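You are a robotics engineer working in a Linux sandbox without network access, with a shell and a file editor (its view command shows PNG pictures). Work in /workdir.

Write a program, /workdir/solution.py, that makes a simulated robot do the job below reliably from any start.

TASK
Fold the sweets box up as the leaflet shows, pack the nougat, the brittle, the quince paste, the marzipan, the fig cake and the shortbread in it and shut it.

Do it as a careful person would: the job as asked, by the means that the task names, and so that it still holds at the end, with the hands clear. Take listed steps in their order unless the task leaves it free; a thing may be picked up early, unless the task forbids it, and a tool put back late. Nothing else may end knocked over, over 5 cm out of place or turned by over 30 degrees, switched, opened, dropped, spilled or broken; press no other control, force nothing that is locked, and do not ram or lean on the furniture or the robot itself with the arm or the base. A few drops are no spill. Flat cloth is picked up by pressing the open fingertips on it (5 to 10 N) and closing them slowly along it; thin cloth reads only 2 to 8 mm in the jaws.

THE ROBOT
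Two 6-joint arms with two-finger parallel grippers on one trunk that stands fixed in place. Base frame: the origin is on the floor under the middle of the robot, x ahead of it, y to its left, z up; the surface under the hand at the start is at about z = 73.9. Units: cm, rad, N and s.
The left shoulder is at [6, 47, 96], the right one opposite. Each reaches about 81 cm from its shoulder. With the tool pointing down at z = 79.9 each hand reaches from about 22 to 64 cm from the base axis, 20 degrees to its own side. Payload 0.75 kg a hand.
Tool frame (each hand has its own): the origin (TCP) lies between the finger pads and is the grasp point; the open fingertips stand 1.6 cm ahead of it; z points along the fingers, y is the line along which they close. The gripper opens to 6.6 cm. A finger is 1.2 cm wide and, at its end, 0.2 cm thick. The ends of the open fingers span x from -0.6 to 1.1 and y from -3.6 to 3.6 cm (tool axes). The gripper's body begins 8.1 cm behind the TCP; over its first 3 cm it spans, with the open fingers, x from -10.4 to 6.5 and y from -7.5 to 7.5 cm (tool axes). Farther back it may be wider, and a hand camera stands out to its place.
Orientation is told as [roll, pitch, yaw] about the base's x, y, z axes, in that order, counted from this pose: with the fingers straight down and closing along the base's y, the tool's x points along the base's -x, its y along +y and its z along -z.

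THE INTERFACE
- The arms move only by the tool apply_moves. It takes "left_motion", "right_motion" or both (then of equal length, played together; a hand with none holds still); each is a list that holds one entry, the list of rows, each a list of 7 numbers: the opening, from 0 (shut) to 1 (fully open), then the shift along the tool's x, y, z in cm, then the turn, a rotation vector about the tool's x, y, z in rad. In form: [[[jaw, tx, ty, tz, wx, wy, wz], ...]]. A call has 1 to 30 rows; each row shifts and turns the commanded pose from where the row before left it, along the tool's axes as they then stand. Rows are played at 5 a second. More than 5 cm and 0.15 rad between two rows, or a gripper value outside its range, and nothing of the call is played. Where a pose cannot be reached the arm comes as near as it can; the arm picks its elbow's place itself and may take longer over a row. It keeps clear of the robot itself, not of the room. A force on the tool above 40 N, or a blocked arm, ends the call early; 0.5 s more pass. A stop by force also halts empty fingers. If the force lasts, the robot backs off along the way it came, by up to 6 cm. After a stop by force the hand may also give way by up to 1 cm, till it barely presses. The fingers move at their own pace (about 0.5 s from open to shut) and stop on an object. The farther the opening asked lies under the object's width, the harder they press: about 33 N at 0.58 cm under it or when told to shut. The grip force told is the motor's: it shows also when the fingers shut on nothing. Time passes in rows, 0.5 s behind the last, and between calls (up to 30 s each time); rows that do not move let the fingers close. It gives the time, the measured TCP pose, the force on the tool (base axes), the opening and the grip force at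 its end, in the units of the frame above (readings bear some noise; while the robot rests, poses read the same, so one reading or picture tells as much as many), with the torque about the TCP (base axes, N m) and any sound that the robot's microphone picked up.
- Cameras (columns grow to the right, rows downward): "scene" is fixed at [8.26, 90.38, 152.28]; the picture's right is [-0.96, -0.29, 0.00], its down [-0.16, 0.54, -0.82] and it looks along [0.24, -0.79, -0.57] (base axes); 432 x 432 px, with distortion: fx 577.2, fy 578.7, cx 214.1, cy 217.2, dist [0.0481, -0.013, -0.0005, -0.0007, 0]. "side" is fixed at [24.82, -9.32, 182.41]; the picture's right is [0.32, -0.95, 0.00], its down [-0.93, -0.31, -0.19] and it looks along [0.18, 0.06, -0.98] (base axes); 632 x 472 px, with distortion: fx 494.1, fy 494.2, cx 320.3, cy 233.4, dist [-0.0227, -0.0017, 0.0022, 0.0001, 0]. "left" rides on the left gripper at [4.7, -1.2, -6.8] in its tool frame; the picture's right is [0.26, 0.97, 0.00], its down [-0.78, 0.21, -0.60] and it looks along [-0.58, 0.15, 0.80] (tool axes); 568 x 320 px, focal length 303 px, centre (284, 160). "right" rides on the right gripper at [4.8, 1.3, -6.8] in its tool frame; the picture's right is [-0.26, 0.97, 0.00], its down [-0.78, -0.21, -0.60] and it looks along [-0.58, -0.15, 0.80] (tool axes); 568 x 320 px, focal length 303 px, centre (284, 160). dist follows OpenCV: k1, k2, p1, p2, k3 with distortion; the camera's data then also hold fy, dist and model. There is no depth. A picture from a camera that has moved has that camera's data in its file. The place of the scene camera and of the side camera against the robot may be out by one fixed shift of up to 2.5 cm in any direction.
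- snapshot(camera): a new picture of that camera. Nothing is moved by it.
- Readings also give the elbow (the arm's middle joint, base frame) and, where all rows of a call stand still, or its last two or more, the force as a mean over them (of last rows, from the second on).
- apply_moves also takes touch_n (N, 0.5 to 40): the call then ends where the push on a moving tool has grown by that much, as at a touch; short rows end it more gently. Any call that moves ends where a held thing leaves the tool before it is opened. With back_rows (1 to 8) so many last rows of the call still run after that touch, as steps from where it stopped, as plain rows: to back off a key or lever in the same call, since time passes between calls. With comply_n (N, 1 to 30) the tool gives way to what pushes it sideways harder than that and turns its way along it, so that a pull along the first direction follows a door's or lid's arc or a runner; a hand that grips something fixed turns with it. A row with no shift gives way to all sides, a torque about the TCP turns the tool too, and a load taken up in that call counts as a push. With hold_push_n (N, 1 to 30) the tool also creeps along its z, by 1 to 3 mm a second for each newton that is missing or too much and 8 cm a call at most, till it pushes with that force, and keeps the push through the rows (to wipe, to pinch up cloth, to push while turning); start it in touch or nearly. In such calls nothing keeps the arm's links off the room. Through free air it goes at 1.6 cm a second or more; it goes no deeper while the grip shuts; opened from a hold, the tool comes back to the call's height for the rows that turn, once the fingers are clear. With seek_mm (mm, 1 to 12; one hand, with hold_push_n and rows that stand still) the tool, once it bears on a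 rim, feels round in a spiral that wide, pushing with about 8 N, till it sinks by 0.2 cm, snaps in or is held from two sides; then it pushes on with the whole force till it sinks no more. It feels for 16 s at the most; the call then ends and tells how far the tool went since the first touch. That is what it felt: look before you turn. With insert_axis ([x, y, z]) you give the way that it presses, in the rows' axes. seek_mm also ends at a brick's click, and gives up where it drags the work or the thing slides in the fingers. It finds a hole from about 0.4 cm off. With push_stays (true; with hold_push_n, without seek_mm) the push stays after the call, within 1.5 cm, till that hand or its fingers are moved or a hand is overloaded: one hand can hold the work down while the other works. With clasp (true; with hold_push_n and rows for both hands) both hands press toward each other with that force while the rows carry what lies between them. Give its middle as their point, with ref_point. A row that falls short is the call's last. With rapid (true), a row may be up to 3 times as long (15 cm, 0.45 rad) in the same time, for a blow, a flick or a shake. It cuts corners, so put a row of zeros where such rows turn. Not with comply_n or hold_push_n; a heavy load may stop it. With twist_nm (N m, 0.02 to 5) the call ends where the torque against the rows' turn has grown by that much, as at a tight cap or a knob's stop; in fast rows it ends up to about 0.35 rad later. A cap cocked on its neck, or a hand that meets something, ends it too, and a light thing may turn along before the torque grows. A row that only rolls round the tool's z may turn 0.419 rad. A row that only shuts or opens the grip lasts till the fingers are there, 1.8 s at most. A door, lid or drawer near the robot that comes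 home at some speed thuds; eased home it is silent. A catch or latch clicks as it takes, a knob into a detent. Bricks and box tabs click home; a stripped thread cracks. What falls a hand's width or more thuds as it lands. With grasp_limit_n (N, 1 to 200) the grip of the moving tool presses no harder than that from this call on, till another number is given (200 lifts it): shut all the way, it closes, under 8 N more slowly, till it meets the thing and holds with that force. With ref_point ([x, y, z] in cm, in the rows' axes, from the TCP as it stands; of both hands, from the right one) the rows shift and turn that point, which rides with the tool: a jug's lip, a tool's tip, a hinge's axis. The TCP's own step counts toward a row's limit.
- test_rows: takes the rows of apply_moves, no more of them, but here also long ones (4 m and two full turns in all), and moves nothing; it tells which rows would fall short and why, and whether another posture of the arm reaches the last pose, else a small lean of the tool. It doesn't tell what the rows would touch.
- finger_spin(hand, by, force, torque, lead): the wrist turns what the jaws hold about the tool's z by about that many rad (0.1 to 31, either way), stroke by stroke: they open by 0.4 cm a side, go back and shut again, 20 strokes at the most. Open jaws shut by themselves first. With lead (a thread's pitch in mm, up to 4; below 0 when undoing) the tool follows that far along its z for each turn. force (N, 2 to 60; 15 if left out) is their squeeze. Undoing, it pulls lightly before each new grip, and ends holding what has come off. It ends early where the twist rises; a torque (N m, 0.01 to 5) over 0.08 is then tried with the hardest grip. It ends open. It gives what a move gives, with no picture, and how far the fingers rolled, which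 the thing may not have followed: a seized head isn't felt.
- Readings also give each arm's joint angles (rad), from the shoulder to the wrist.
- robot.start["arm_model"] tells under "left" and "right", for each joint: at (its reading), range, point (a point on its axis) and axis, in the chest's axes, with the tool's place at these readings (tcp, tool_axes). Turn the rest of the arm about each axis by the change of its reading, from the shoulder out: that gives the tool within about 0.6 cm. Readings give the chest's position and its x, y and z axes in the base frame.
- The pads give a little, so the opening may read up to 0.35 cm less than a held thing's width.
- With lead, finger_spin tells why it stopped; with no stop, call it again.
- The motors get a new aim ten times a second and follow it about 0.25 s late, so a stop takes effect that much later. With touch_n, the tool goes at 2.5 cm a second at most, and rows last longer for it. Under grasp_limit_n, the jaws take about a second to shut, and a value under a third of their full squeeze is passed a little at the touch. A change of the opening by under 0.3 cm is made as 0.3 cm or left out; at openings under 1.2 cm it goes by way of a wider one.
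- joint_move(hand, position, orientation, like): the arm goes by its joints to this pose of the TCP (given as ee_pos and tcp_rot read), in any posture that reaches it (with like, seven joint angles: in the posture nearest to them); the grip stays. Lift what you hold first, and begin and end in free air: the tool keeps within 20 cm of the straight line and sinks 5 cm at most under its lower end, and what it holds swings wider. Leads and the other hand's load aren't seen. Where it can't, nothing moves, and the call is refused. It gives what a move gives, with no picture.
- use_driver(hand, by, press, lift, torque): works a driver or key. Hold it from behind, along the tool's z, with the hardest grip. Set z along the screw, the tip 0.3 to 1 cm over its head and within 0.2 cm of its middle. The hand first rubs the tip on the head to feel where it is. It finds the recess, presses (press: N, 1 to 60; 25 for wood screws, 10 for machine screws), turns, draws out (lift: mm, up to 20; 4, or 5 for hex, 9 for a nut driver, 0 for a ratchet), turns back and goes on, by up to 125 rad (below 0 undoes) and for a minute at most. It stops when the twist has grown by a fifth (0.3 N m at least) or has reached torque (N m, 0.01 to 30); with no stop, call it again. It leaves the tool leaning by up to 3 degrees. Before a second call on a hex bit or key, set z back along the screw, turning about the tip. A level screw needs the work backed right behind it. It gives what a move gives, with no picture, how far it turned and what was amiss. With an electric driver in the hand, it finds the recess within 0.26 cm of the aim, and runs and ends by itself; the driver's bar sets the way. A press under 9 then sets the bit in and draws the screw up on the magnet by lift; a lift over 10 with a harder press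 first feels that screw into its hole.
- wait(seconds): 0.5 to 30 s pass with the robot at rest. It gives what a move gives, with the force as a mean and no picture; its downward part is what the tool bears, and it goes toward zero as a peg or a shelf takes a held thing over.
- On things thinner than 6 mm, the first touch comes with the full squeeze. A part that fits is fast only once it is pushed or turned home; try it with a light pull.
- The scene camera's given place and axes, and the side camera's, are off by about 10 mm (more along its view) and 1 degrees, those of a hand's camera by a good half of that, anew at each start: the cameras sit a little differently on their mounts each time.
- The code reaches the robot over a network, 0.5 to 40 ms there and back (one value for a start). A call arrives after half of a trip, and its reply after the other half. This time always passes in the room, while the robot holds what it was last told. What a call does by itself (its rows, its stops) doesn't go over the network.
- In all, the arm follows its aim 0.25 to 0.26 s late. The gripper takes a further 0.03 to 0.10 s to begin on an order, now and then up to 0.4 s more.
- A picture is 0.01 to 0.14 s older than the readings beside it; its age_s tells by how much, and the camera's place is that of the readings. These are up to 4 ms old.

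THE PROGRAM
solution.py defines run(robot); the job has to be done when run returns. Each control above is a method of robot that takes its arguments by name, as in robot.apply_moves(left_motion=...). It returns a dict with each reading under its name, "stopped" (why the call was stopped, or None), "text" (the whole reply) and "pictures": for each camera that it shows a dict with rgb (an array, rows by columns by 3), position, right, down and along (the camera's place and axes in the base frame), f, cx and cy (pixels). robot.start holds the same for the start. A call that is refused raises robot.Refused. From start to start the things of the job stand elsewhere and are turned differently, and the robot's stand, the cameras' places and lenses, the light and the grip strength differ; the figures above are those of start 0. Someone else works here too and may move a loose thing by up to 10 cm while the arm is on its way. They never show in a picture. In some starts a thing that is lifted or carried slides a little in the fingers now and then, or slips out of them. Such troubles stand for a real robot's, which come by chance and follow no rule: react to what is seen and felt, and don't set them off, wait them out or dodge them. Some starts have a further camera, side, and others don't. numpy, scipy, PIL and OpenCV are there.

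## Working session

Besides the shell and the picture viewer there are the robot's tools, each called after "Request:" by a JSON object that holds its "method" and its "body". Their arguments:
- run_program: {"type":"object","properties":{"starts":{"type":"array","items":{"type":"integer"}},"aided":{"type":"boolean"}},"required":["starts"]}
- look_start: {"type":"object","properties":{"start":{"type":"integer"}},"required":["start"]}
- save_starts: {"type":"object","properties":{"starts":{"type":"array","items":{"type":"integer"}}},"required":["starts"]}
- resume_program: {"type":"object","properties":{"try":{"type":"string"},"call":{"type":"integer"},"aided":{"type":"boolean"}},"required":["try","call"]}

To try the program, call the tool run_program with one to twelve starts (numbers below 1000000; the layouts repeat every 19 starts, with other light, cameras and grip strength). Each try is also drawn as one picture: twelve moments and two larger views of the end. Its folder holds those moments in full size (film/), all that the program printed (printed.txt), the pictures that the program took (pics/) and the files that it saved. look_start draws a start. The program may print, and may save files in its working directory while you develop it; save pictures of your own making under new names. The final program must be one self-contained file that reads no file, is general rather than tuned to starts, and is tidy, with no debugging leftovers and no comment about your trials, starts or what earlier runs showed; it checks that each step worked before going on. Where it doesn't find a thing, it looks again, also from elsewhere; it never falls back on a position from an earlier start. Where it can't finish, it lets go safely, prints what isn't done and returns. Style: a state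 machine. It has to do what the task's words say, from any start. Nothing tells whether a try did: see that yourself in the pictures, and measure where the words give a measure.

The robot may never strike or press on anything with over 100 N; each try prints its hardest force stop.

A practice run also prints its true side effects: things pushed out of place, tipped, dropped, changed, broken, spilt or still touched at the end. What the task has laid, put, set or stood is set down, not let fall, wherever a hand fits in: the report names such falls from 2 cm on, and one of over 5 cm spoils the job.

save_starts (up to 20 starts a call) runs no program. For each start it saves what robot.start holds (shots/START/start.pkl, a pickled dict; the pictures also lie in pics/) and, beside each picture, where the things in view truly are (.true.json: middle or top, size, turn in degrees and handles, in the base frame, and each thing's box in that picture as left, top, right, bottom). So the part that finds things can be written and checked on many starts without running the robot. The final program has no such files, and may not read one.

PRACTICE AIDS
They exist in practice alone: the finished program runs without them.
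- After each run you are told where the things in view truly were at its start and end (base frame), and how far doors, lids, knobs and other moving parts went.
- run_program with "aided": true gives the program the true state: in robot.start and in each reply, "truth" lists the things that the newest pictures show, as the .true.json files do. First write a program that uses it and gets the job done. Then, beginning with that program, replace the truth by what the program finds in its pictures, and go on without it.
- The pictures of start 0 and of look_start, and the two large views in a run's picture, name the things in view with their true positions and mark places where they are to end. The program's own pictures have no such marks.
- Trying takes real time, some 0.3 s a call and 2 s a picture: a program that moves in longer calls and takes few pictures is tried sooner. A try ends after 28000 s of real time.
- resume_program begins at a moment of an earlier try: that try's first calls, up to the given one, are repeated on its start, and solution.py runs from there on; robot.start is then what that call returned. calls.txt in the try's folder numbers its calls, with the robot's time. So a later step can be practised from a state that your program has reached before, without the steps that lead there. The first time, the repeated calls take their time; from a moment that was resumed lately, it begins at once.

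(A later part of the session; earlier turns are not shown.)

```bash
cd /workdir; cat src/d_job.py
```

```text
# ------------------------------------------------------------------------------------------------------ the job

X, Y = vec(1, 0, 0), vec(0, 1, 0)
PARKED = {'left': vec(32, 36, 20), 'right': vec(33, -48, 24)}
STATIONS = {'near side': (41.5, -24.5, 7), 'far side': (35.5, -25.5, 15), 'curling': (38, -25, 0),
            'front': (34, -13.3, 0), 'lid': (33, -14.5, 14)}
EAR_TURNS = {'back': (-1, (3.5, 4.3), 166, 20, 91), 'front': (1, (2.4, 3.6), 160, 5, 83)}
SPRUNG = {'front wall': 51, 'wall top': 35, 'inner wall': 73, 'near side': 80, 'far side': 80}
ROLLED_IN = {'front wall': 90, 'wall top': 82, 'inner wall': 98, 'near side': 89, 'far side': 89,
             'near front ear': 90, 'far front ear': 90}
SURVEY_VIEWS = {'right': ((-90, 0, 20, 8), (90, 0, 38, -10), (135, 60, 38, -22), (0, 120, 38, -22), (-45, 0, 38, 8)),
                'left': ((-135, 0, 38, 14), (-135, 300, 38, 14), (-90, 0, 38, 4), (0, 300, 38, 4), (-45, 240, 38, 4),
                         (-45, 240, 38, 14))}
TRAY_VIEWS = ((75, 0, -6), (20, -2, -5), (110, 3, -5), (-20, 0, 0))
FRONT_VIEWS = ((-20, 2, 3), (0, 0, 0), (-45, 0, -3), (45, -5, -3))
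LID_VIEWS = ((70, 0, -20), (90, 0, -15), (120, -3, -17), (20, 0, -15))
SHUT_VIEWS = ((-70, 0, 2), (-45, 0, 3), (-100, -2, 3))
SWEET_VIEWS = ((44, 8), (44, 25), (32, 16), (56, 16), (44, 38))


class Job:
    """The states of the job. Each ends with a look at its work, and can begin anew with both hands free."""

    def __init__(self, robot):
        self.rig = Rig(robot)
        self.left, self.right = self.rig.left, self.rig.right
        self.box, self.cameras, self.sweets = Box(), {}, {}
        self.held_down = self.view = None
        self.states = [('survey',),
                       ('bring', 'near side'), ('raise_ear', 'near'), ('fold_side', 'near'),
                       ('turn_ear', 'near', 'back'), ('turn_ear', 'near', 'front'),
                       ('bring', 'far side'), ('raise_ear', 'far'), ('fold_side', 'far'),
                       ('turn_ear', 'far', 'back'), ('turn_ear', 'far', 'front'),
                       ('bring', 'curling'), ('tip',), ('curl',), ('crease',),
                       ('bring', 'front'), ('roll_in',), ('click',),
                       ('bring', 'lid'), ('raise_lid', 'flat'), ('lift_wing', 'far wing'), ('lift_wing', 'near wing'),
                       ('press', 'flap'), ('press', 'far wing'), ('press', 'near wing'), ('raise_lid', 'folded'),
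                       *[('pack', name) for name in SWEETS], ('shut',), ('check',)]
        self.index, self.failures = 0, Counter()

    def step(self):
        """Runs one state. A state may name an earlier one to go back to. False when the job is over."""
        state = self.states[self.index]
        try:
            earlier = getattr(self, state[0])(*state[1:])
        except Trouble as trouble:
            print(f"{' '.join(state)}: {trouble}")
            earlier = state
            self.let_go()
        if earlier:
            self.failures[state] += 1
            if self.failures[state] > 3:
                self.let_go()
                print('Not done:', ', '.join(' '.join(later) for later in self.states[self.index:]))
                return False
        self.index = self.states.index(earlier) if earlier else self.index + 1
        return self.index < len(self.states)

    def let_go(self):
        """Frees and parks both hands. A move by the joints also sets right a command that a stop has left amiss."""
        self.view = None
        for hand in (self.right, self.left):
            with suppress(Trouble):
                if hand is self.left and self.held_down:
                    self.unhold()
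                elif hand.p[2] < 18 or hand.jaw < 1:
                    hand.release(OPEN if hand.opening() > 0.09 else 0, 4)
            with suppress(Trouble):
                hand.rise(PARKED[hand.name][2])
            with suppress(Trouble):
                self.park(hand)

    def park(self, hand):
        hand.rise(14)
        hand.jump(dict(p=PARKED[hand.name], R=TOOL_DOWN))

    # --- looking

    def picture(self, hand, target, R, distance, lowest):
        """A view of the target from at least that far and that high, or None if the arm cannot get there."""
        camera = self.cameras[hand.name]
        for extra in (0, 4, 8, 12, 18):
            point = camera.aim(target, R, distance + extra)
            body = point['p'] + BODY @ R.T
            if point['p'][2] > lowest and (body[:, 0] < 55 + 0.35 * body[:, 2]).all() and hand.margin([point]) > 0.12:
                hand.rise(lowest, OPEN)
                with suppress(Refusal):
                    hand.jump(point, detour=False)
                    return camera.shoot()
        return None

    def look(self, views=TRAY_VIEWS, hand=None, **creases):
        """Measures the pose of the box, and the creases that are named with how far off they may be."""
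        box = self.box
        creases = {name.replace('_', ' '): spread for name, spread in creases.items()}
        lowest = 15 + (LID + WALL) * sin(min(90, self.lid_slope())) * 0.8 * (hand is not self.left)
        seen = False
        for azimuth, u, v in views:
            R = turned(UP, box['yaw'] + azimuth) @ TOOL_DOWN
            view = self.picture(hand or self.right, box.at(u, v, 0), R, 36, lowest)
            for slack, count in ((1, 70), (7, 300)) if view else ():
                spreads = {name: spread * min(2, slack) for name, spread in creases.items()}
                fit = BoxFit(view, box, dict(x=0.8 * slack, y=0.8 * slack, yaw=2.5 * slack, **spreads))
                if fit.by_area(count).by_edges().quality > 0.65:
                    box.update(fit.values())
                    self.view = view
                    if fit.doubt() < 4.5:
                        return box
                    seen = True
                    break
        if not seen:
            raise Trouble('the box does not look as it should')
        return box

    def survey(self):
        """Finds the blank, and from views of it how each arm and camera truly stands."""
        for hand in (self.left, self.right):
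            hand.offsets = np.zeros(6)
            hand.anchor()
            hand.rise(14, OPEN)
            self.cameras[hand.name] = Camera(hand)
        self.park(self.left)
        views = [self.picture(self.right, vec(42, -22, 0), TOOL_DOWN, 44, 20)]
        if not views[0]:
            raise Trouble('the hand cannot get over the table')
        self.cameras['right'].learn_card(views)
        views[0].refresh()
        self.box = Box(**BoxFit(views[0], Box(x=42, y=-19), dict(x=7, y=7, yaw=25)).by_area(300).values())
        for hand in (self.right, self.left):
            own = [self.picture(hand, self.box.at(0, v, 0), leaning(arc(X, Y, heading), lean, arc(Y, -X, azimuth)), 28, 11)
                   for azimuth, heading, lean, v in SURVEY_VIEWS[hand.name]]
            own = [view for view in own if view]
            self.park(hand)
            self.cameras[hand.name].learn_card(own)
            self.cameras[hand.name].learn_mount(own)
            views += own
        agreeing = calibrate(views, self.box)
        for hand in (self.left, self.right):
            hand.p, hand.R = hand.pose_at(hand.q)
        if min(agreeing) < 4:
            raise Trouble('the views of the blank do not agree')

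    # --- moving and holding the box

    def is_at(self, pose, slack=1):
        return norm(self.box.pose[:2] - pose[:2]) < 1.3 * slack and abs(self.box['yaw'] - pose[2]) < 3.5 * slack

    def bring(self, station, slack=1):
        """Moves the box to where the hands reach the work: by a side wall, or dragged while it is flat."""
        goal = STATIONS[station]
        if not self.view:
            self.look()
        for _ in range(5):
            if self.is_at(goal, slack):
                return
            self.unhold()
            side = next((side for side in ('far', 'near') if self.box[f'{side} side'] > 70), None)
            if side:
                self.take_side(side, goal)
                self.right.release(4, 7)
            else:
                self.drag(goal)
                self.left.move(dict(p=self.left.p + vec(0, 10, 2)))
            self.look()
        if not self.is_at(goal, slack):
            raise Trouble('the box does not stay where it is put')

    def begin(self, views=TRAY_VIEWS, hold=None, **creases):
        """The box as a state finds it: seen afresh after a mishap, at its station, and held down if asked for."""
        if not self.view:
            self.look(views, **creases)
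        self.bring(next(state[1] for state in self.states[self.index::-1] if state[0] == 'bring'), 2.5)
        if hold and hold != self.held_down:
            pose = self.box.pose
            self.hold_down(hold)
            self.look(views, **dict.fromkeys(creases, 4))
            if not self.is_at(pose, 2):
                raise Trouble('the box has moved')
        return self.box

    def drag(self, goal, force=11):
        box, end = self.box, self.box.placed(*goal)
        left, right = Blade(self.left, self.left.heading(box.at(0, 14, 0)), 40), Blade(self.right, X, 0)
        spots = [spot for spot in ((0, 12.6), (-6, 12.6), (-7, 18), (0, 18))
                 if self.left.margin([left.at(b.at(*spot, z)) for b, z in ((box, 9), (box, 0), (end, 0))]) > 0.08]
        tips = {left: spots[0], right: (np.clip(42 - box.at(0, -22, 0)[0], -6, 7), -22)} if spots else {right: (0, -9)}
        count = int(max(norm(end.at(*spot, 0) - box.at(*spot, 0)) for spot in tips.values()) / 1.5) + 2
        ways, ends = {}, {}
        for blade, spot in tips.items():
            points = [between(box, goal, i / count).at(*spot, CARD) for i in range(count + 1)]
            pull = force * (0.42 * unit(points[-1] - points[0]) - UP)
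            blade.hover(points[0], 2)
            ways[blade.hand] = [blade.at(points[0], n=2), blade.at(points[0], -force * UP, n=2),
                                *[blade.at(p, pull) for p in points], dict(n=2)]
            ends[blade] = points[-1]
        self.rig.together(ways)
        lags = {blade: (p - blade.tip()) * vec(1, 1, 0) for blade, p in ends.items()}
        self.rig.together({blade.hand: [dict(p=blade.hand.p + 0.8 * lags[blade], n=3), dict(n=2), dict(f=-force * UP),
                                        blade.at(p, n=2), blade.at(p + 9 * UP)] for blade, p in ends.items()})
        self.box = end

    def hold_down(self, hold):
        self.unhold()
        tip = self.box.at(*hold.place)
        blade = Blade(self.left, -self.box.V if hold.square else self.left.heading(tip), hold.lean)
        blade.hover(tip, 2.5, 9 if hold.square else 12)
        blade.press(tip, 12)
        self.held_down = hold

    def unhold(self):
        if self.held_down:
            self.held_down, p = None, self.left.p
            self.left.move(dict(f=ZERO, n=2), dict(p=p + vec(0, 1, 4)), dict(p=p + vec(0, 12, 10)))

    def take_side(self, side, goal):
        """Takes a side wall and carries the box by it. Returns the sign of the grip."""
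        box, s, hand = self.box, SIDES[side], self.right
        count = int(norm(box.pose[:2] - goal[:2]) / 1.5 + abs(box['yaw'] - goal[2]) / 4) + 2

        def way(sign):
            return [on_side(between(box, goal, i / count), s, 88, sign, 0.4) for i in range(count + 1)]

        sign = hand.easiest(way, (1, -1))
        hand.pinch(on_side(box, s, box[f'{side} side'] + 2, sign), 4, 12)
        hand.move(*way(sign))
        hand.trim(1)
        self.box = box.placed(*goal)
        return sign

    # --- the side walls and their ears

    def pry(self, s, depth):
        """Presses a fingertip against the end of a back ear and lifts it by friction. True if it has not slid off."""
        hand, box, V = self.right, self.box, self.box.V
        blade, edge = Blade(hand, V, 12, OPEN), box.at(12.7 * s, -15.45, 0)
        push = (box.at(7 * s, 18.5, 0) - edge) / (18.5 + 15.45)
        blade.hover(edge - 0.7 * V, 1.5)
        hand.move(blade.at(edge - 0.7 * V + 0.1 * UP, n=3))
        for force in (1, 3, 5):
            if hand.force()[2] < 8:
                hand.move(blade.at(edge - 0.7 * V, -force * UP, n=2))
        low = edge + (blade.tip()[2] - depth) * UP
        hand.move(blade.at(low - 0.7 * V), blade.at(low + 0.5 * V, n=3), blade.at(low + 0.5 * V, 2 * push, n=2))
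        touch = blade.tip()
        hand.move(blade.at(touch, 6 * push, n=2),
                  *[blade.at(touch + 5.6 * (V - arc(V, -UP, a)), (6 - a / 20) * arc(push, -UP, a))
                    for a in np.linspace(0, 32, 7)], {})
        tip = blade.tip()
        hand.move(blade.at(tip - 0.5 * V, n=3), blade.at(edge - 1.5 * V + tip[2] * UP, n=2))
        return (tip - touch) @ V < 1.55

    def raise_ear(self, side):
        """Pries a back ear off the table, then gets a fingertip under it and bends it up."""
        s, name, hand = SIDES[side], f'{side} back ear', self.right
        box = self.begin(hold=blank_hold(7 * s))
        any(self.pry(s, depth) for depth in (0, 0.1, -0.06))
        blade = Blade(hand, box.V, 22, OPEN)

        def at(v, z, force=0, n=2):
            return blade.at(box.at(12.7 * s, v, z), force * box.V, n=n)

        hand.move(at(-16.7, 0.8, n=3), at(-16.6, 0.45))
        hand.trim(1)
        hand.move(at(-14.8, 0.45), at(-12.2, 1.3, 1), at(-10.9, 3, 1.5, 3), at(-9.6, 3.5, 1.5), {}, at(-15, 4), at(-17, 7))
        box[name] = 40
        return None if self.look(**{name: 25})[name] > 35 else ('raise_ear', side)

    def fold_side(self, side):
        """Takes the raised ear and by it folds the side wall well past upright, so that it stays."""
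        s, name, ear, hand = SIDES[side], f'{side} side', f'{side} back ear', self.right
        box = self.begin(hold=blank_hold(7 * s), **{name: 35, ear: 30})
        if box[name] > 74:
            return None
        if box[name] < 30 and box[ear] < 30:
            return 'raise_ear', side
        side_angle, ear_angle, where = box[name], box[ear], (1.4, 3.0)
        slant = angle_of(sin(side_angle), cos(side_angle) * sin(ear_angle))

        def way(sign):
            rising = [on_ear(box, s, -1, side_angle + t * (88 - side_angle), ear_angle * (1 - t), where, sign,
                             slant * (1 - t), -12 * t) for t in np.linspace(0, 1, 5)]
            return rising + [on_ear(box, s, -1, a, 0, where, sign, 0, -12 * (a < 115), f=-(2 + 0.12 * (a - 90)) * UP,
                                    m=-s * box.V * 0.4 * (a - 70) / 70) for a in np.linspace(97, 138, 7)]

        sign = hand.easiest(way, (1, -1))
        hand.pinch(way(sign)[0], 3.5, 9)
        hand.move(*way(sign)[1:])
        hand.check_pinch()
        self.rig.call('wait', seconds=6)
        hand.move(*[on_ear(box, s, -1, a, 0, where, sign, f=ZERO) for a in np.linspace(131, 82, 7)])
        hand.release(2.5, 8)
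        box.update({name: 80, ear: 0})
        if self.look(**{name: 15, ear: 10})[name] < 72:
            raise Trouble('the side wall has not stayed up')
        return None
< truncated lines 298-485 >
... with suppress(Slip):
            thumb.press(top, 5)
        for reading in (23, 28):
            with suppress(Slip):
                thumb.bear(top, reading)
                right.move(dict(n=5))

    def press_home(self, u):
        """Presses on the inner edge of the front. True if the tabs have clicked."""
        hand, box = self.left, self.box
        tip = box.at(u, 8.7, 5.25)
        blade = Blade(hand, hand.heading(tip), 56)
        blade.hover(tip, 2, 11)
        blade.press(tip, 12)
        for reading in (26, 34):
            blade.bear(tip, reading)
            hand.move(dict(n=3))
        hand.move(blade.at(tip, n=3), blade.at(tip + 2 * UP + box.V), blade.at(tip + 5 * UP + 4 * box.V))
        return 'click' in self.rig.heard

    def click(self):
        """Makes sure that the front stands, and that its tabs have clicked home."""
        box = self.begin(FRONT_VIEWS, front_wall=30)
        if box['front wall'] < 78:
            box.update(SPRUNG)
            self.rig.heard = ''
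            return 'roll_in',
        if 'click' not in self.rig.heard:
            if not any(self.press_home(u) for u in (-1, 2, -4)):
                raise Trouble('the tabs have not clicked')
            self.left.move(dict(p=self.left.p + vec(0, 12, 4)))
            self.view = None
        box.update(ROLLED_IN)
        return None

    # --- the lid

    def lid_slope(self):
        return self.box['back wall'] + self.box['lid']

    def lid_clearance(self):
        return 9 + (LID + WALL) * sin(self.lid_slope())

    def raise_lid(self, stage):
        """Swings the lid up by its flap, so that it stays high enough for a hand to get at it."""
        hand, box = self.right, self.begin(LID_VIEWS, FLOOR_HOLD, back_wall=10, lid=12)
        now = vec(box['back wall'], box['lid'], box['flap'])
        top, rest = vec(30, 72, min(62, box['flap'])), vec(max(10, box['back wall']), 16, box['flap'])

        def swing(option, a, b, count):
            return [Lid(box, *at[:2]).grip('flap', at[2], (2.3, 0), *option) for at in np.linspace(a, b, count)]

        option = hand.easiest(lambda option: swing(option, now, top, 13), [(1, 0), (-1, 0), (1, -20), (-1, -20)])
        way = swing(option, now, top, 13)
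        hand.pinch(way[0], 5 if stage == 'flat' else 3.5, self.lid_clearance() + 3, 4.5)
        hand.move(*way[1:], dict(n=10))
        hand.check_pinch()
        hand.move(*swing(option, top, rest, 7)[1:])
        hand.release(3.5, 6)
        box['lid'] = 19
        self.look(LID_VIEWS, back_wall=10, lid=10)
        if self.lid_slope() < 18:
            raise Trouble('the lid has not stayed up')

    def lift_wing(self, part):
        """Takes a wing of the raised lid from its end and bends it up."""
        hand = self.right
        box = self.begin(LID_VIEWS, FLOOR_HOLD, back_wall=10, lid=12, **{part: 30})
        if box[part] > 45:
            return None
        lid = Lid(box, box['back wall'], box['lid'])

        def way(option):
            return [lid.grip(part, a, (1.4, 14.5), *option, m=lid.axis(part) * 0.4 * min(1, a / 60))
                    for a in np.linspace(max(0, box[part]), 126, 12)]

        option = max(((sign, slant) for sign in (1, -1) for slant in (70, 78, 86)), key=lambda o: hand.margin(way(o)))
        if hand.margin(way(option)) < 0.06:
            return 'raise_lid', 'flat'
        hand.pinch(way(option)[0], 5, self.lid_clearance(), 5.5)
        hand.move(*way(option)[1:], dict(n=5))
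        hand.check_pinch()
        hand.move(*[lid.grip(part, a, (1.4, 14.5), *option, f=ZERO) for a in np.linspace(118, 68, 6)])
        hand.release(3, 6)
        box[part] = 64
        if self.look(LID_VIEWS, back_wall=8, lid=8, **{part: 20})[part] < 40:
            raise Trouble('the wing has not stayed up')
        box[part] = 64
        return None

    def press(self, part):
        """Lays the lid on the table and presses a wing or the flap nearly flat on it, so that it stays upright."""
        hand = self.right
        box = self.begin(LID_VIEWS, FLOOR_HOLD, back_wall=10, lid=12, **{part: 30})
        if part != 'flap' and box[part] < 30:
            return 'lift_wing', part
        flat, where = Lid(box, 0, 0), (2.8, {'flap': 0, 'far wing': 9.5, 'near wing': 11}[part])
        first = 0 if box[part] < 30 else 84

        def way(sign):
            down = [Lid(box, box['back wall'] * (1 - t), box['lid'] * (1 - t))
                    .grip(part, first + min(1, 1.3 * t) * (84 - first), where, sign) for t in np.linspace(0, 1, 7)]
            return down + [flat.grip(part, a, where, sign, f=-max(0, a / 10 - 8) * UP,
                                     m=flat.axis(part) * (a - 79) / 240) for a in np.linspace(90, 139, 8)]

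        def pressing(angle, force, n=1):
            return dict(p=flat.grip(part, angle, where, sign)['p'], f=-force * UP, n=n)

        sign = hand.easiest(way, (1, -1))
        hand.pinch(way(sign)[0], 5.5, self.lid_clearance() + 3, 4)
        hand.move(*way(sign)[1:])
        hand.check_pinch()
        hand.move(pressing(146, 8), pressing(154, 10), pressing(160, 12), pressing(163, 12, 2), grasp_limit_n=9)
        for force in (17, 22):
            if hand.pose()[0][2] > 0.85 and hand.force()[2] < 24:
                hand.move(pressing(163, force, 2))
        self.rig.call('wait', seconds=5)
        hand.move(pressing(150, 6, 2), *[flat.grip(part, a, where, sign, f=ZERO) for a in np.linspace(132, 92, 6)],
                  grasp_limit_n=200)
        hand.release(2.5, 6)
        box.update({part: 90, 'back wall': 5, 'lid': -5})
        if self.look(LID_VIEWS, back_wall=4, lid=4, **{part: 12})[part] < 72:
            raise Trouble(f'the {part} has not stayed upright')
        box[part] = 90
        return None

    # --- the sweets

    def packed(self, name):
        """Where the latest look at the box shows the sweet in it, or None."""
        found = find_sweet(self.view, SWEETS[name], self.box.at(0, 0, CARD), 11)
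        return found if found.score > 0.3 and np.abs(self.box.local(found.p)).max() < FLOOR else None

    def in_slot(self, name, found):
        return bool(found) and norm(self.box.local(found.p)[:2] - SWEETS[name].slot) < 2

    def find(self, name):
        """Where a sweet lies on the table; all that are seen on the way are noted."""
        for x, y in SWEET_VIEWS:
            if name in self.sweets:
                break
            view = self.picture(self.left, vec(x, y, 0), TOOL_DOWN, 38, 14)
            for other, sweet in SWEETS.items() if view else ():
                found = find_sweet(view, sweet, vec(44, 14, 0), 32)
                if found.score > 0.3 and np.abs(self.box.local(found.p)).max() > FLOOR:
                    self.sweets[other] = found
        if name not in self.sweets:
            raise Trouble(f'the {name} is not to be seen')
        return self.sweets.pop(name)

    def way_to_pack(self, sweet, found):
        """The waypoints from a grasp of the sweet to just over its slot, and the width of that grasp.

        The hand has to lean to reach the slot, so it takes the sweet with as nearly that lean as it can.
        """
        hand, box, (u, v) = self.left, self.box, sweet.slot
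        lean = next((lean for lean in range(12, 45, 3) if hand.margin(
            [dict(p=box.at(u, v - 0.5, z), R=leaning(-box.V, lean, box.U)) for z in (8, 1)]) > 0.03), 45)
        setting, options = leaning(-box.V, lean, box.U), []
        for turn in (0, 90, 180, 270) if sweet.length < 5.5 else (0, 180):
            for skew in (0, -12, 12):
                heading = arc(X, Y, found.yaw + turn + skew)
                if heading @ hand.heading(found.p) > -0.2:
                    options += [(abs(lean - own) + 1.5 * abs(skew) + 4 * (turn % 180 > 0), own, heading,
                                 sweet.length if turn % 180 else sweet.width) for own in range(0, 46, 3)]
        for _, own, heading, width in sorted(options, key=lambda option: option[0]):
            R, over = leaning(heading, own, np.cross(UP, heading)), 6.6 + abs(sin(lean - own)) * sweet.length / 2
            if hand.margin([dict(p=found.p + z * UP, R=R) for z in (8, 0.6)]) < 0.03:
                continue
            if np.abs(box.local(found.p)).max() < FLOOR:
                lanes = [[found.p + over * UP]]
            else:
                lanes = [[found.p + 3.8 * UP, box.at(lane, 19, 4.2), box.at(lane, 15.5, over)] for lane in (max(u, 0), 6)]
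                lanes.append([found.p + over * UP, box.at(6, 15.5, over)])
            for lane in lanes:
                route = [found.p + 0.65 * UP, *lane, box.at(u, v, over), box.at(u, v, 3.4)]
                for turn in range(2, len(route) - 1):
                    way = [dict(p=p, R=R if i < turn else setting) for i, p in enumerate(route)]
                    if hand.margin(way, 0) > 0.02:
                        return way, width
        raise Trouble('the sweet is out of reach')

    def close_in(self, name, found):
        """Measures the sweet from near by, brings the open fingers over it and makes sure that it is still there."""
        hand, camera, sweet = self.left, self.cameras['left'], SWEETS[name]
        for _ in range(3):
            closing = self.way_to_pack(sweet, found)[0][0]['R'][:, 1]
            views = (self.picture(hand, found.p + UP, leaning(np.cross(closing, UP), lean, closing), 19, 8) for lean in (0, 12, 24))
            view = next(filter(None, views), None)
            before, found = found, find_sweet(view, sweet, found.p, 13) if view else found
            if found.score < 0.25:
                raise Trouble(f'the {name} is not where it was')
            if norm(found.p - before.p) < 3:
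                way, width = self.way_to_pack(sweet, found)
                hand.jump(dict(way[0], p=found.p + 8 * UP))
                hand.hover(dict(way[0], p=found.p + 3.3 * UP), min(OPEN, width + 2.2), 8)
                close = find_sweet(camera.shoot(), sweet, found.p, 1.5)
                if close.score > 0.2 and norm(close.p - found.p) < 1.2 and abs(sin(close.yaw - found.yaw)) < 0.25:
                    return way, width
        raise Trouble(f'the {name} does not keep its place')

    def pack(self, name):
        hand = self.left
        if self.held_down:
            self.unhold()
            self.view = None
        self.begin()
        found = self.packed(name)
        if self.in_slot(name, found):
            return
        way, width = self.close_in(name, found or self.find(name))
        hand.move(dict(way[0], n=3))
        hand.move(dict(jaw=0, n=6), grasp_limit_n=5)
        gripped = hand.opening()
        if not -1.4 < gripped - width < 0.9:
            raise Trouble(f'the {name} is not in the fingers')
        try:
            hand.move(*way[1:])
            hand.trim()
        except Trouble:
            if hand.opening() > gripped - 0.8:
                hand.move(dict(p=hand.p + (way[-2]['p'] - hand.p) * UP), dict(way[0], p=way[0]['p'] + 6 * UP), dict(way[0], n=4))
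            raise
        hand.move(dict(p=hand.p - 2.7 * UP, n=4), {})
        hand.move(dict(jaw=min(OPEN, gripped + 1), n=3), way[-2], dict(p=way[-2]['p'] + 24 * self.box.V + 4 * UP), grasp_limit_n=200)
        self.look()
        if not self.in_slot(name, self.packed(name)):
            raise Trouble(f'the {name} is not in its place')

    # --- shutting

    def behind_lid(self, v, z, lean, jaw=0, force=0, n=1):
        """A waypoint for the right hand with its lower fingertip behind the back wall and its upper one on the lid."""
        blade = Blade(self.right, self.box.V, lean, jaw)
        blade.R = turned(self.box.U, lean - 66) @ Blade(self.right, self.box.V, 66).R
        return blade.at(self.box.at(0, v, z), force * self.box.V, jaw=jaw, ramp=True, n=n)

    def shut(self):
        """The right hand pushes the back wall up and tips the lid over. It stays there till the lid holds by itself."""
        hand, at = self.right, self.behind_lid
        box = self.begin(LID_VIEWS, FRONT_HOLD, back_wall=10, lid=12)
        lid = Lid(box, box['back wall'], box['lid'])
        _, v, z = box.local(lid.hinge + 16.5 * lid.along - 1.5 * lid.inside)
        v, z = min(v, -24), min(z, 13)
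        hand.hover(at(v - 10, z, 66), 0, self.lid_clearance() + 2)
        hand.move(at(v, z, 66), at(-24, 13, 66), at(-18, 13, 66), at(-15.5, 9, 66, n=3), at(-14.5, 4.3, 66, n=4),
                  at(-10.4, 4.2, 66, 0, 2, 6))
        if box.local(hand.pose()[0])[1] < -11.5:
            raise Trouble('the back wall does not come up')
        hand.move(at(-10.4, 4.2, 66, OPEN, 2, 5), at(-10.6, 4.2, 25, OPEN, n=8))
        self.held_down = None
        self.left.move(dict(f=ZERO, n=2), dict(p=box.at(0, 10.5, 6)), dict(p=box.at(0, 14, 7)))
        if any(self.tuck(seconds) for seconds in (8, 20, 30)):
            hand.move(dict(p=hand.p - 3 * box.V + 3 * UP, f=ZERO, n=3), dict(p=hand.p - 6 * box.V + 14 * UP))
            return
        hand.move(at(-10.6, 4.2, 66, OPEN, n=10), at(-15, 4.3, 66, n=8), at(-30, 12, 66, n=10))
        box.update({'back wall': 45, 'lid': 50})
        raise Trouble('the lid does not stay shut')

    def tuck(self, seconds):
        """The left hand tucks the flap in as the lid comes down, and presses the lid home. True if it stays."""
        left, right, box = self.left, self.right, self.box
        finger = Blade(left, left.heading(box.at(0, 8.8, 0)), 56)

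        def on_flap(angle, gap=0.0, n=1):
            return finger.at(box.at(0, LID * sin(angle) - FLOOR + gap, max(5.7, 3.05 + LID * cos(angle))), n=n)

        right.move(self.behind_lid(-10.6, 4.2, 21, OPEN, n=3))
        left.hover(on_flap(69, 4.5), 0, 10)
        left.move(on_flap(69, n=7))
        self.rig.together({left: [on_flap(a, -0.1, 4) for a in (75.5, 82)],
                           right: [self.behind_lid(-10.6, 4.2, 90 - a, OPEN, n=4) for a in (75.5, 82)]})
        left.move(finger.at(box.at(0, 12, 8), n=3))
        right.move(self.behind_lid(-10.4, 4.2, 8, OPEN, n=4))
        top = box.at(0, 7.5, 5.3)
        finger = Blade(left, left.heading(top), 38)
        finger.hover(top, 3)
        finger.press(top, 14)
        self.rig.call('wait', seconds=seconds)
        right.move(self.behind_lid(-10.6, 4.2, 25, OPEN, n=4))
        left.move(finger.at(top, n=2), finger.at(top + 2 * UP, n=4), finger.at(top + 10 * UP + 12 * box.V))
        self.rig.call('wait', seconds=4)
        return self.is_shut(SHUT_VIEWS, left)

    def is_shut(self, views, hand):
        self.box.update({'back wall': 88, 'lid': 84, 'flap': 88})
        with suppress(Trouble):
            self.look(views, hand, back_wall=5, lid=14)
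            return self.lid_slope() > 171
        return False

    def check(self):
        """With both hands away, the lid is still shut."""
        self.let_go()
        if not self.is_shut(SHUT_VIEWS, self.left):
            print('The lid does not look shut.')
        self.park(self.left)


def run(robot):
    job = Job(robot)
    while job.step():
        pass
```

```bash
cd /workdir; ls runs/110_start16/ runs/110_start16/pics | head -50; grep -n "tuck\|together\|peek" runs/108_start16/dbg.txt | cut -c1-200 | head -40; sed -n 296,487p src/d_job.py | tail -75
```

```text
runs/110_start16/:
calls.txt
dbg.txt
film
film.png
pics
printed.txt
snaps
solution.py
states

runs/110_start16/pics:
489_right.json
489_right.png
502_right.json
502_right.png
505_right.json
505_right.png
508_left.json
508_left.png
510_left.json
510_left.png
515_left.json
515_left.png
525_right.json
525_right.png
533_right.json
533_right.png
540_scene.json
540_scene.png
542_scene.json
542_scene.png
544_scene.json
544_scene.png
546_scene.json
546_scene.png
548_scene.json
548_scene.png
550_scene.json
550_scene.png
552_scene.json
552_scene.png
86:509 821s shut.together l[0.5 9.  5.6]e[ 0.4  0.3 -0.3] F[1 2 0] j0.0 g25.9 r[ 0.3 -7.2  5.2]e[0.3 0.  0.5] F[-3 -4  9] j6.6 g0.1 
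    def roll_in(self):
        """Rolls the inner wall in over the ears and gets its tabs into their slots."""
        box = self.begin(FRONT_VIEWS, front_wall=30, inner_wall=15)
        if box['front wall'] > 78:
            return
        self.hold_floor()
        front = box['front wall']
        box.update(SPRUNG)
        self.fork(front)
        self.seat_tabs()
        self.left.release(OPEN, 11)
        self.left.move(dict(p=self.left.p + 5 * box.V, jaw=0, ramp=True))
        self.press_home(-3)
        self.left.move(dict(p=self.left.p + vec(0, 12, 6)))
        self.right.move(dict(f=ZERO, n=3))
        self.right.release(0.5, 5)
        box.update(ROLLED_IN, **{'front wall': 85})
        with suppress(Trouble):
            if self.look(FRONT_VIEWS[:2], front_wall=20)['front wall'] > 78:
                return
        box.update(SPRUNG)
        raise Trouble('the front has sprung open')

    def fork(self, front):
        """One finger of the left hand raises the front wall, the other rolls the inner wall down; then they squeeze."""
        hand, box = self.left, self.box

        def at(v, z, lean, jaw, push=0, down=0, n=4):
            """Placed by the outer fingertip."""
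            blade = Blade(hand, -box.V, lean)
            half = (jaw / 2 + 0.1) * blade.up
            return dict(p=box.at(-4.5, v, z) + half, R=blade.R, jaw=jaw, f=-push * box.V - down * UP, ramp=True,
                        m=np.cross(half, push * box.V - down * UP) / 100, n=n)

        def under(angle, push=0, n=1):
            return at(FLOOR + 4.1 * cos(angle) + 0.2, max(0.7, 4.1 * sin(angle)), 44, OPEN, push, n=n)

        def inner_tip():
            p, R = hand.pose()
            return (p - R[:, 1] * np.sign(R[:, 1] @ box.V) * (hand.opening() / 2 + 0.1))[2]

        edge = FLOOR + WALL * cos(front), WALL * sin(front)
        hand.hover(at(edge[0] + 1.7, edge[1] + 0.3, 44, OPEN, n=1), OPEN, 12)
        hand.move(at(edge[0] + 1, max(0.7, edge[1] - 1.2), 44, OPEN, n=2), under(front - 10, n=3),
                  *[under(a, a / 22) for a in np.linspace(front, 86, 9)],
                  at(10.6, 4, 44, OPEN, 4, n=2), at(10.6, 4, 44, 4.2, 3, 1), at(10.7, 4.4, 20, 3.7, 1, 5))
        for lean, force in [(12, 11), (5, 15), (3, 15)] + [(3, 18)] * 4 + [(3, 20)] * 8:
            z = inner_tip()
            jaw = max(2.6, 0.6 + 3.1 * np.sqrt(1 - np.clip((5.8 - z) / 3, 0, 0.9) ** 2))
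            try:
                hand.move(at(10.7, max(1, z - 0.3 - jaw * sin(lean)), lean, jaw, 0, force if z > 1.8 else 8, 3))
            except Slip:
                self.right.move(dict(f=-10 * UP, n=2))
            if z < 1.8:
                break
        if inner_tip() > 2.5:
            raise Trouble('the inner wall does not go down')
        hand.move(at(10.75, 1, 0, 1.6, 0, 0, 3))

    def seat_tabs(self):
        """While the left hand holds the front together, the right one presses it down so that the tabs go in.

        It presses with the back of a finger, from so far round that its body stays clear of the side wall.
        """
        left, right, box = self.left, self.right, self.box
        left.move(dict(jaw=0, n=7), grasp_limit_n=8)
        right.move(dict(f=ZERO, n=2), dict(p=right.p + 8 * UP + 6 * box.U))
        box['y'] += box.local(left.pose()[0])[1] - EAR_CREASE
        thumb, top = Blade(right, arc(box.V, -box.U, 32), 60), box.at(7.3, 11, 5.2)
        thumb.R = max((thumb.R, flipped(thumb.R)), key=lambda R: right.margin([dict(p=top, R=R)]) - 0.2 * R[0, 0])
        right.move(thumb.at(top + 4 * UP - 3 * box.V), thumb.at(top + 1.7 * UP))
        right.trim()
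        with suppress(Slip):
            thumb.press(top, 5)
        for reading in (23, 28):
```

View /workdir/runs/110_start16/film.png

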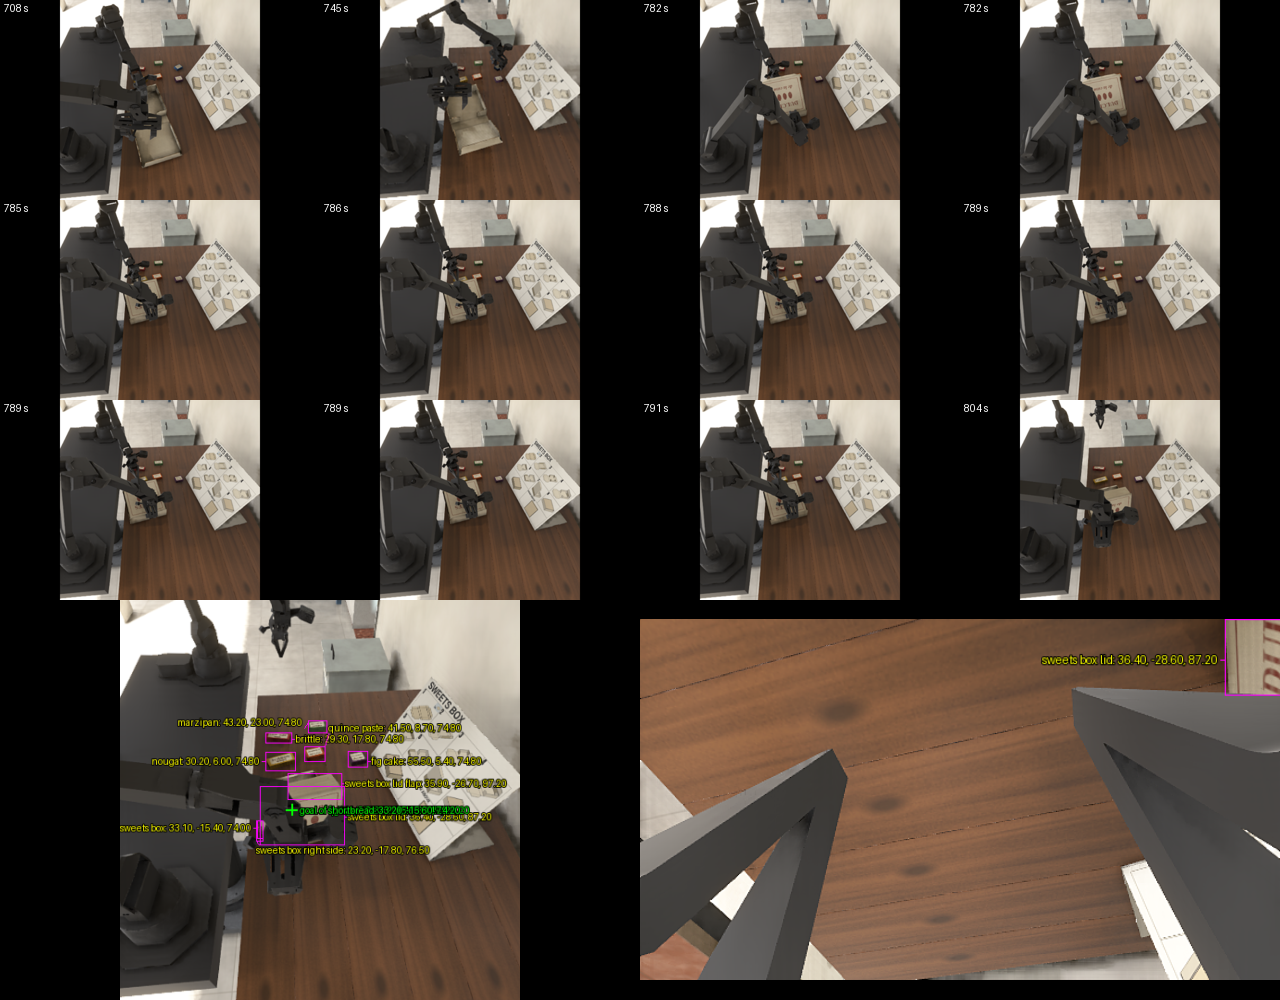

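```bash
cd /workdir; grep -n "FLOOR\b.*=\|LID\b.*=\|wing\|'flap'" src/b_vision.py src/a_motion.py | cut -c1-200 | head -20; tail -32 runs/090_start*/dbg.txt | cut -c1-170; sed -n 78,96p runs/108_start16/dbg.txt | cut -c1-170
```

```text
src/b_vision.py:8:FLOOR, WALL, LID = 10.15, 4.9, 19.3
src/b_vision.py:25:              strip('flap', 'lid', (9.27, -34.35), (8.1, -38.49))]
src/b_vision.py:36:                   part('wing', 'lid', (s * WING_CREASE, 0), (s, 0), (9.7, -15.4), (10.27, -15.68), (11.6, -16.6),
src/b_vision.py:106:    """Maximises a score of rows of values by drawing them ever closer round the best ones."""
src/a_motion.py:293:            self.swing(q)
src/a_motion.py:297:            self.swing((self.q + q) / 2 - vec(0, 0.2, 0, 0, 0, 0))
src/a_motion.py:298:            self.swing(q)
src/a_motion.py:301:    def swing(self, q):
     snap 40 scene  [33.1, -14.7, 74.0] -162.0 0 wt=89 fw=89 iw=90 rs=90? ls=89? rbe=93 lbe=92 bw=90 llw=93? rlw=93? lf=99 l=77
     snap 41 side  [33.1, -14.7, 74.0] -162.0 0 wt=89 fw=89 iw=90 rs=90? ls=89? rbe=93 lbe=92 bw=90 llw=93? rlw=93? lf=99 l=77
1027.7 l  [30.2 -6.5 80. ] e [-0.2 -0.1  0.2] [-0.2 -0.1 -0.1] F [0. 0. 2.] 3 j 0.0 18.8
1027.7 r  [ 35.7 -22.   79. ] e [ 0.2 -0.   0.4] [ 0.5 -0.2 -0.8] F [-3. -1.  3.] 2 j 6.58 0.6
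     snap 42 scene  [33.1, -14.7, 74.0] -162.0 0 wt=89 fw=89 iw=90 rs=90? ls=89? rbe=93 lbe=92 bw=90 llw=93? rlw=93? lf=92 l=87
     snap 43 side  [33.1, -14.7, 74.0] -162.0 0 wt=89 fw=89 iw=90 rs=90? ls=89? rbe=93 lbe=92 bw=90 llw=93? rlw=93? lf=92 l=87
1028.9 l  [29.1 -3.4 81.9] e [-0.3 -0.  -0.1] [ 0.  -0.3 -0.3] F [ 1. -5. -3.] 3 j 0.0 18.8
     snap 44 scene  [33.1, -14.7, 74.0] -162.0 0 wt=89 fw=89 iw=90 rs=90? ls=89? rbe=93 lbe=92 bw=90 llw=93? rlw=93? lf=92 l=87
     snap 45 side  [33.1, -14.7, 74.0] -162.0 0 wt=89 fw=89 iw=90 rs=90? ls=89? rbe=93 lbe=92 bw=90 llw=93? rlw=93? lf=92 l=87
1030.3 r  [ 35.7 -22.   79. ] e [ 0.2 -0.2  0.4] [ 0.3 -0.4 -0.5] F [-3. -3.  3.] -4 j 6.54 0.1
     snap 46 scene  [33.1, -14.7, 74.0] -162.0 0 wt=89 fw=89 iw=90 rs=90? ls=89? rbe=93 lbe=92 bw=90 llw=93? rlw=93? lf=92 l=87
     snap 47 side  [33.1, -14.7, 74.0] -162.0 0 wt=89 fw=89 iw=90 rs=90? ls=89? rbe=93 lbe=92 bw=90 llw=93? rlw=93? lf=92 l=87
1031.6 l  [30.8 -7.6 82.4] e [-0.   0.1  0.1] [-0.3 -0.3 -0.1] F [-2.  5.  2.] 2 j 0.0 18.8
1032.3 l trim [30.9 -7.7 82.3] e [ 0.  0. -0.] [0.4 0.2 0.2] F [-2.  6.  2.] 3 j 0.0 19.0
1033.1 l trim [30.8 -7.8 82.3] e [-0.1 -0.1  0. ] [-0.2 -0.1 -0.4] F [ 2. -4. -0.] 2 j 0.0 18.5
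1034.6 l  [30.5 -7.5 78.6] e [-0.3  0.2 -0.7] [ 0.5  0.5 -0.3] F [ 1. -1.  3.] 0 j 0.0 19.1
     snap 48 scene  [33.1, -14.7, 74.0] -162.0 0 wt=89 fw=89 iw=90 rs=90? ls=89? rbe=93 lbe=93 bw=91 llw=93? rlw=93? lf=90 l=91
     snap 49 side  [33.1, -14.7, 74.0] -162.0 0 wt=89 fw=89 iw=90 rs=90? ls=89? rbe=93 lbe=93 bw=91 llw=93 rlw=93? lf=90 l=91
1035.8 l  [30.5 -7.4 78.5] e [-0.4  0.3 -0.8] [ 0.9  0.5 -0.4] F [ 3. -5.  9.] 1 j 0.0 18.9
     snap 50 scene  [33.1, -14.7, 74.0] -162.0 0 wt=89 fw=89 iw=90 rs=90? ls=89? rbe=93 lbe=93 bw=91 llw=93 rlw=93? lf=90? l=91
     snap 51 side  [33.1, -14.7, 74.0] -162.0 0 wt=89 fw=89 iw=90 rs=90? ls=89? rbe=93 lbe=93 bw=91 llw=93 rlw=93? lf=90? l=91
1037.1 l  [30.3 -7.2 78.5] e [-0.6  0.5 -0.8] [ 1.9  0.6 -0.8] F [ 3. -8. 16.] 1 j 0.0 18.6
     snap 52 scene  [33.0, -14.5, 74.0] -162.0 0 wt=89 fw=89 iw=90 rs=90? ls=89? rbe=95 lbe=93 bw=91 llw=93 rlw=93? lf=90? l=91
     snap 53 side  [33.0, -14.5, 74.0] -162.0 0 wt=89 fw=89 iw=90 rs=90? ls=89? rbe=95 lbe=93 bw=91 llw=93 rlw=93? lf=90? l=91
1038.9 r  [ 36.  -23.8  90.8] e [-0.1 -0.   0.2] [ 0.3  0.  -0.2] F [ 1.  0. -4.] 17 j 6.58 0.0
     snap 54 scene  [33.0, -14.5, 74.0] -162.0 0 wt=89 fw=89 iw=90 rs=90 ls=90 rbe=95? lbe=93? bw=91? llw=93 rlw=93 lf=90? l=91
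     snap 55 side  [33.0, -14.5, 74.0] -162.0 0 wt=89 fw=89 iw=90 rs=90 ls=90 rbe=95? lbe=93? bw=91? llw=93 rlw=93 lf=90? l=91
1041.3 l  [28.7 -2.3 87.3] e [-0.3 -0.3 -0. ] [-0.2  0.2 -0.6] F [ 2. -6. -2.] -2 j 0.0 19.1
     snap 56 scene  [33.0, -14.5, 74.0] -162.0 0 wt=89 fw=89 iw=90 rs=90? ls=90? rbe=91 lbe=91 bw=87 llw=93 rlw=93? lf=90? l=90
     snap 57 side  [33.0, -14.5, 74.0] -162.0 0 wt=89 fw=89 iw=90 rs=90? ls=90? rbe=91 lbe=91 bw=87 llw=93 rlw=93? lf=89 l=90
     snap 58 scene  [33.0, -14.5, 74.0] -162.0 0 wt=89 fw=89 iw=90 rs=90? ls=90? rbe=91 lbe=91 bw=87 llw=93 rlw=93? lf=89 l=90
     snap 59 right  [33.0, -14.5, 74.0] -162.0 0 wt=89 fw=89 iw=90 rs=90? ls=90? rbe=91 lbe=91 bw=87 llw=93 rlw=93 lf=89 l=90
501 804s hover.trim r[ -0.  -40.2   7.1]e[-0.  -0.  -0.1] F[-1  0 -3] j0.0 g25.3 
502 809s _run_code.shut r[  0.7 -10.4   5.1]e[0.7 0.1 0.7] F[ 2 -4  4] j0.0 g24.9 
503 812s _run_code.shut r[ 0.1 -7.4  6. ]e[0.1 0.1 0.3] F[ 0 -2 -2] j6.6 g0.2 
504 814s _run_code.shut l[-0.1 11.3  9.9]e[-0.1  0.  -0.2] F[ 1  1 -3] j0.0 g26.0 
505 816s _run_code.shut r[ 0.2 -7.2  5.9]e[0.1 0.2 0.4] F[-1  0  0] j6.6 g0.1 
506 816s shut.trim l[-0.1 11.3 10.1]e[-0.1 -0.  -0.1] F[ 1 -1 -3] j0.0 g25.9 
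507 817s shut.trim l[-0.1 11.3 10.1]e[-0.1 -0.  -0. ] F[ 0  0 -4] j0.0 g25.9 
508 818s _run_code.shut l[0.5 8.2 9.8]e[ 0.4  0.5 -0.3] F[-3 10  3] j0.0 g25.3 
509 821s shut.together l[0.5 9.  5.6]e[ 0.4  0.3 -0.3] F[1 2 0] j0.0 g25.9 r[ 0.3 -7.2  5.2]e[0.3 0.  0.5] F[-3 -4  9] j6.6 g0.1 
510 822s _run_code.shut l[ 0.1 11.7  8.3]e[ 0.1 -0.2  0.1] F[ 2 -5 -3] j0.0 g25.6 
511 823s _run_code.shut r[ 0.2 -7.1  5. ]e[ 0.2 -0.   0.3] F[-3 -3  2] j6.6 g0.2 
512 824s hover.hover l[0.3 7.4 8.3]e[ 0.2  0.1 -0.1] F[-2  5  1] j0.0 g26.1 
513 825s hover.trim l[0.  7.4 8.4]e[-0. -0.  0.] F[-3  5  0] j0.0 g26.1 
514 827s shut.press l[-0.1  8.   4.7]e[-0.2  0.6 -0.7] F[ 2 -5 14] j0.0 g25.8 
515 829s _run_code.shut r[-0.2 -8.8 16.8]e[-0.2  0.1  0.1] F[-1 -1 -3] j6.6 g0.1 
516 832s _run_code.shut l[ 0.1 23.1 15.8]e[ 0.1 -0.3  0.4] F[ 3 -5 -2] j0.0 g26.2 
=== ('check',) call 516 sim 832 real 166 at 20:42:33 pics 10
517 833s picture.rise r[-0.3 -8.9 34.2]e[-0.3 -0.  -0.1] F[-4 -3 -4] j6.6 g0.2 
518 835s jump.swing r[-12.  -26.3  38.6] F[4 1 1] j6.6 g0.1 
```

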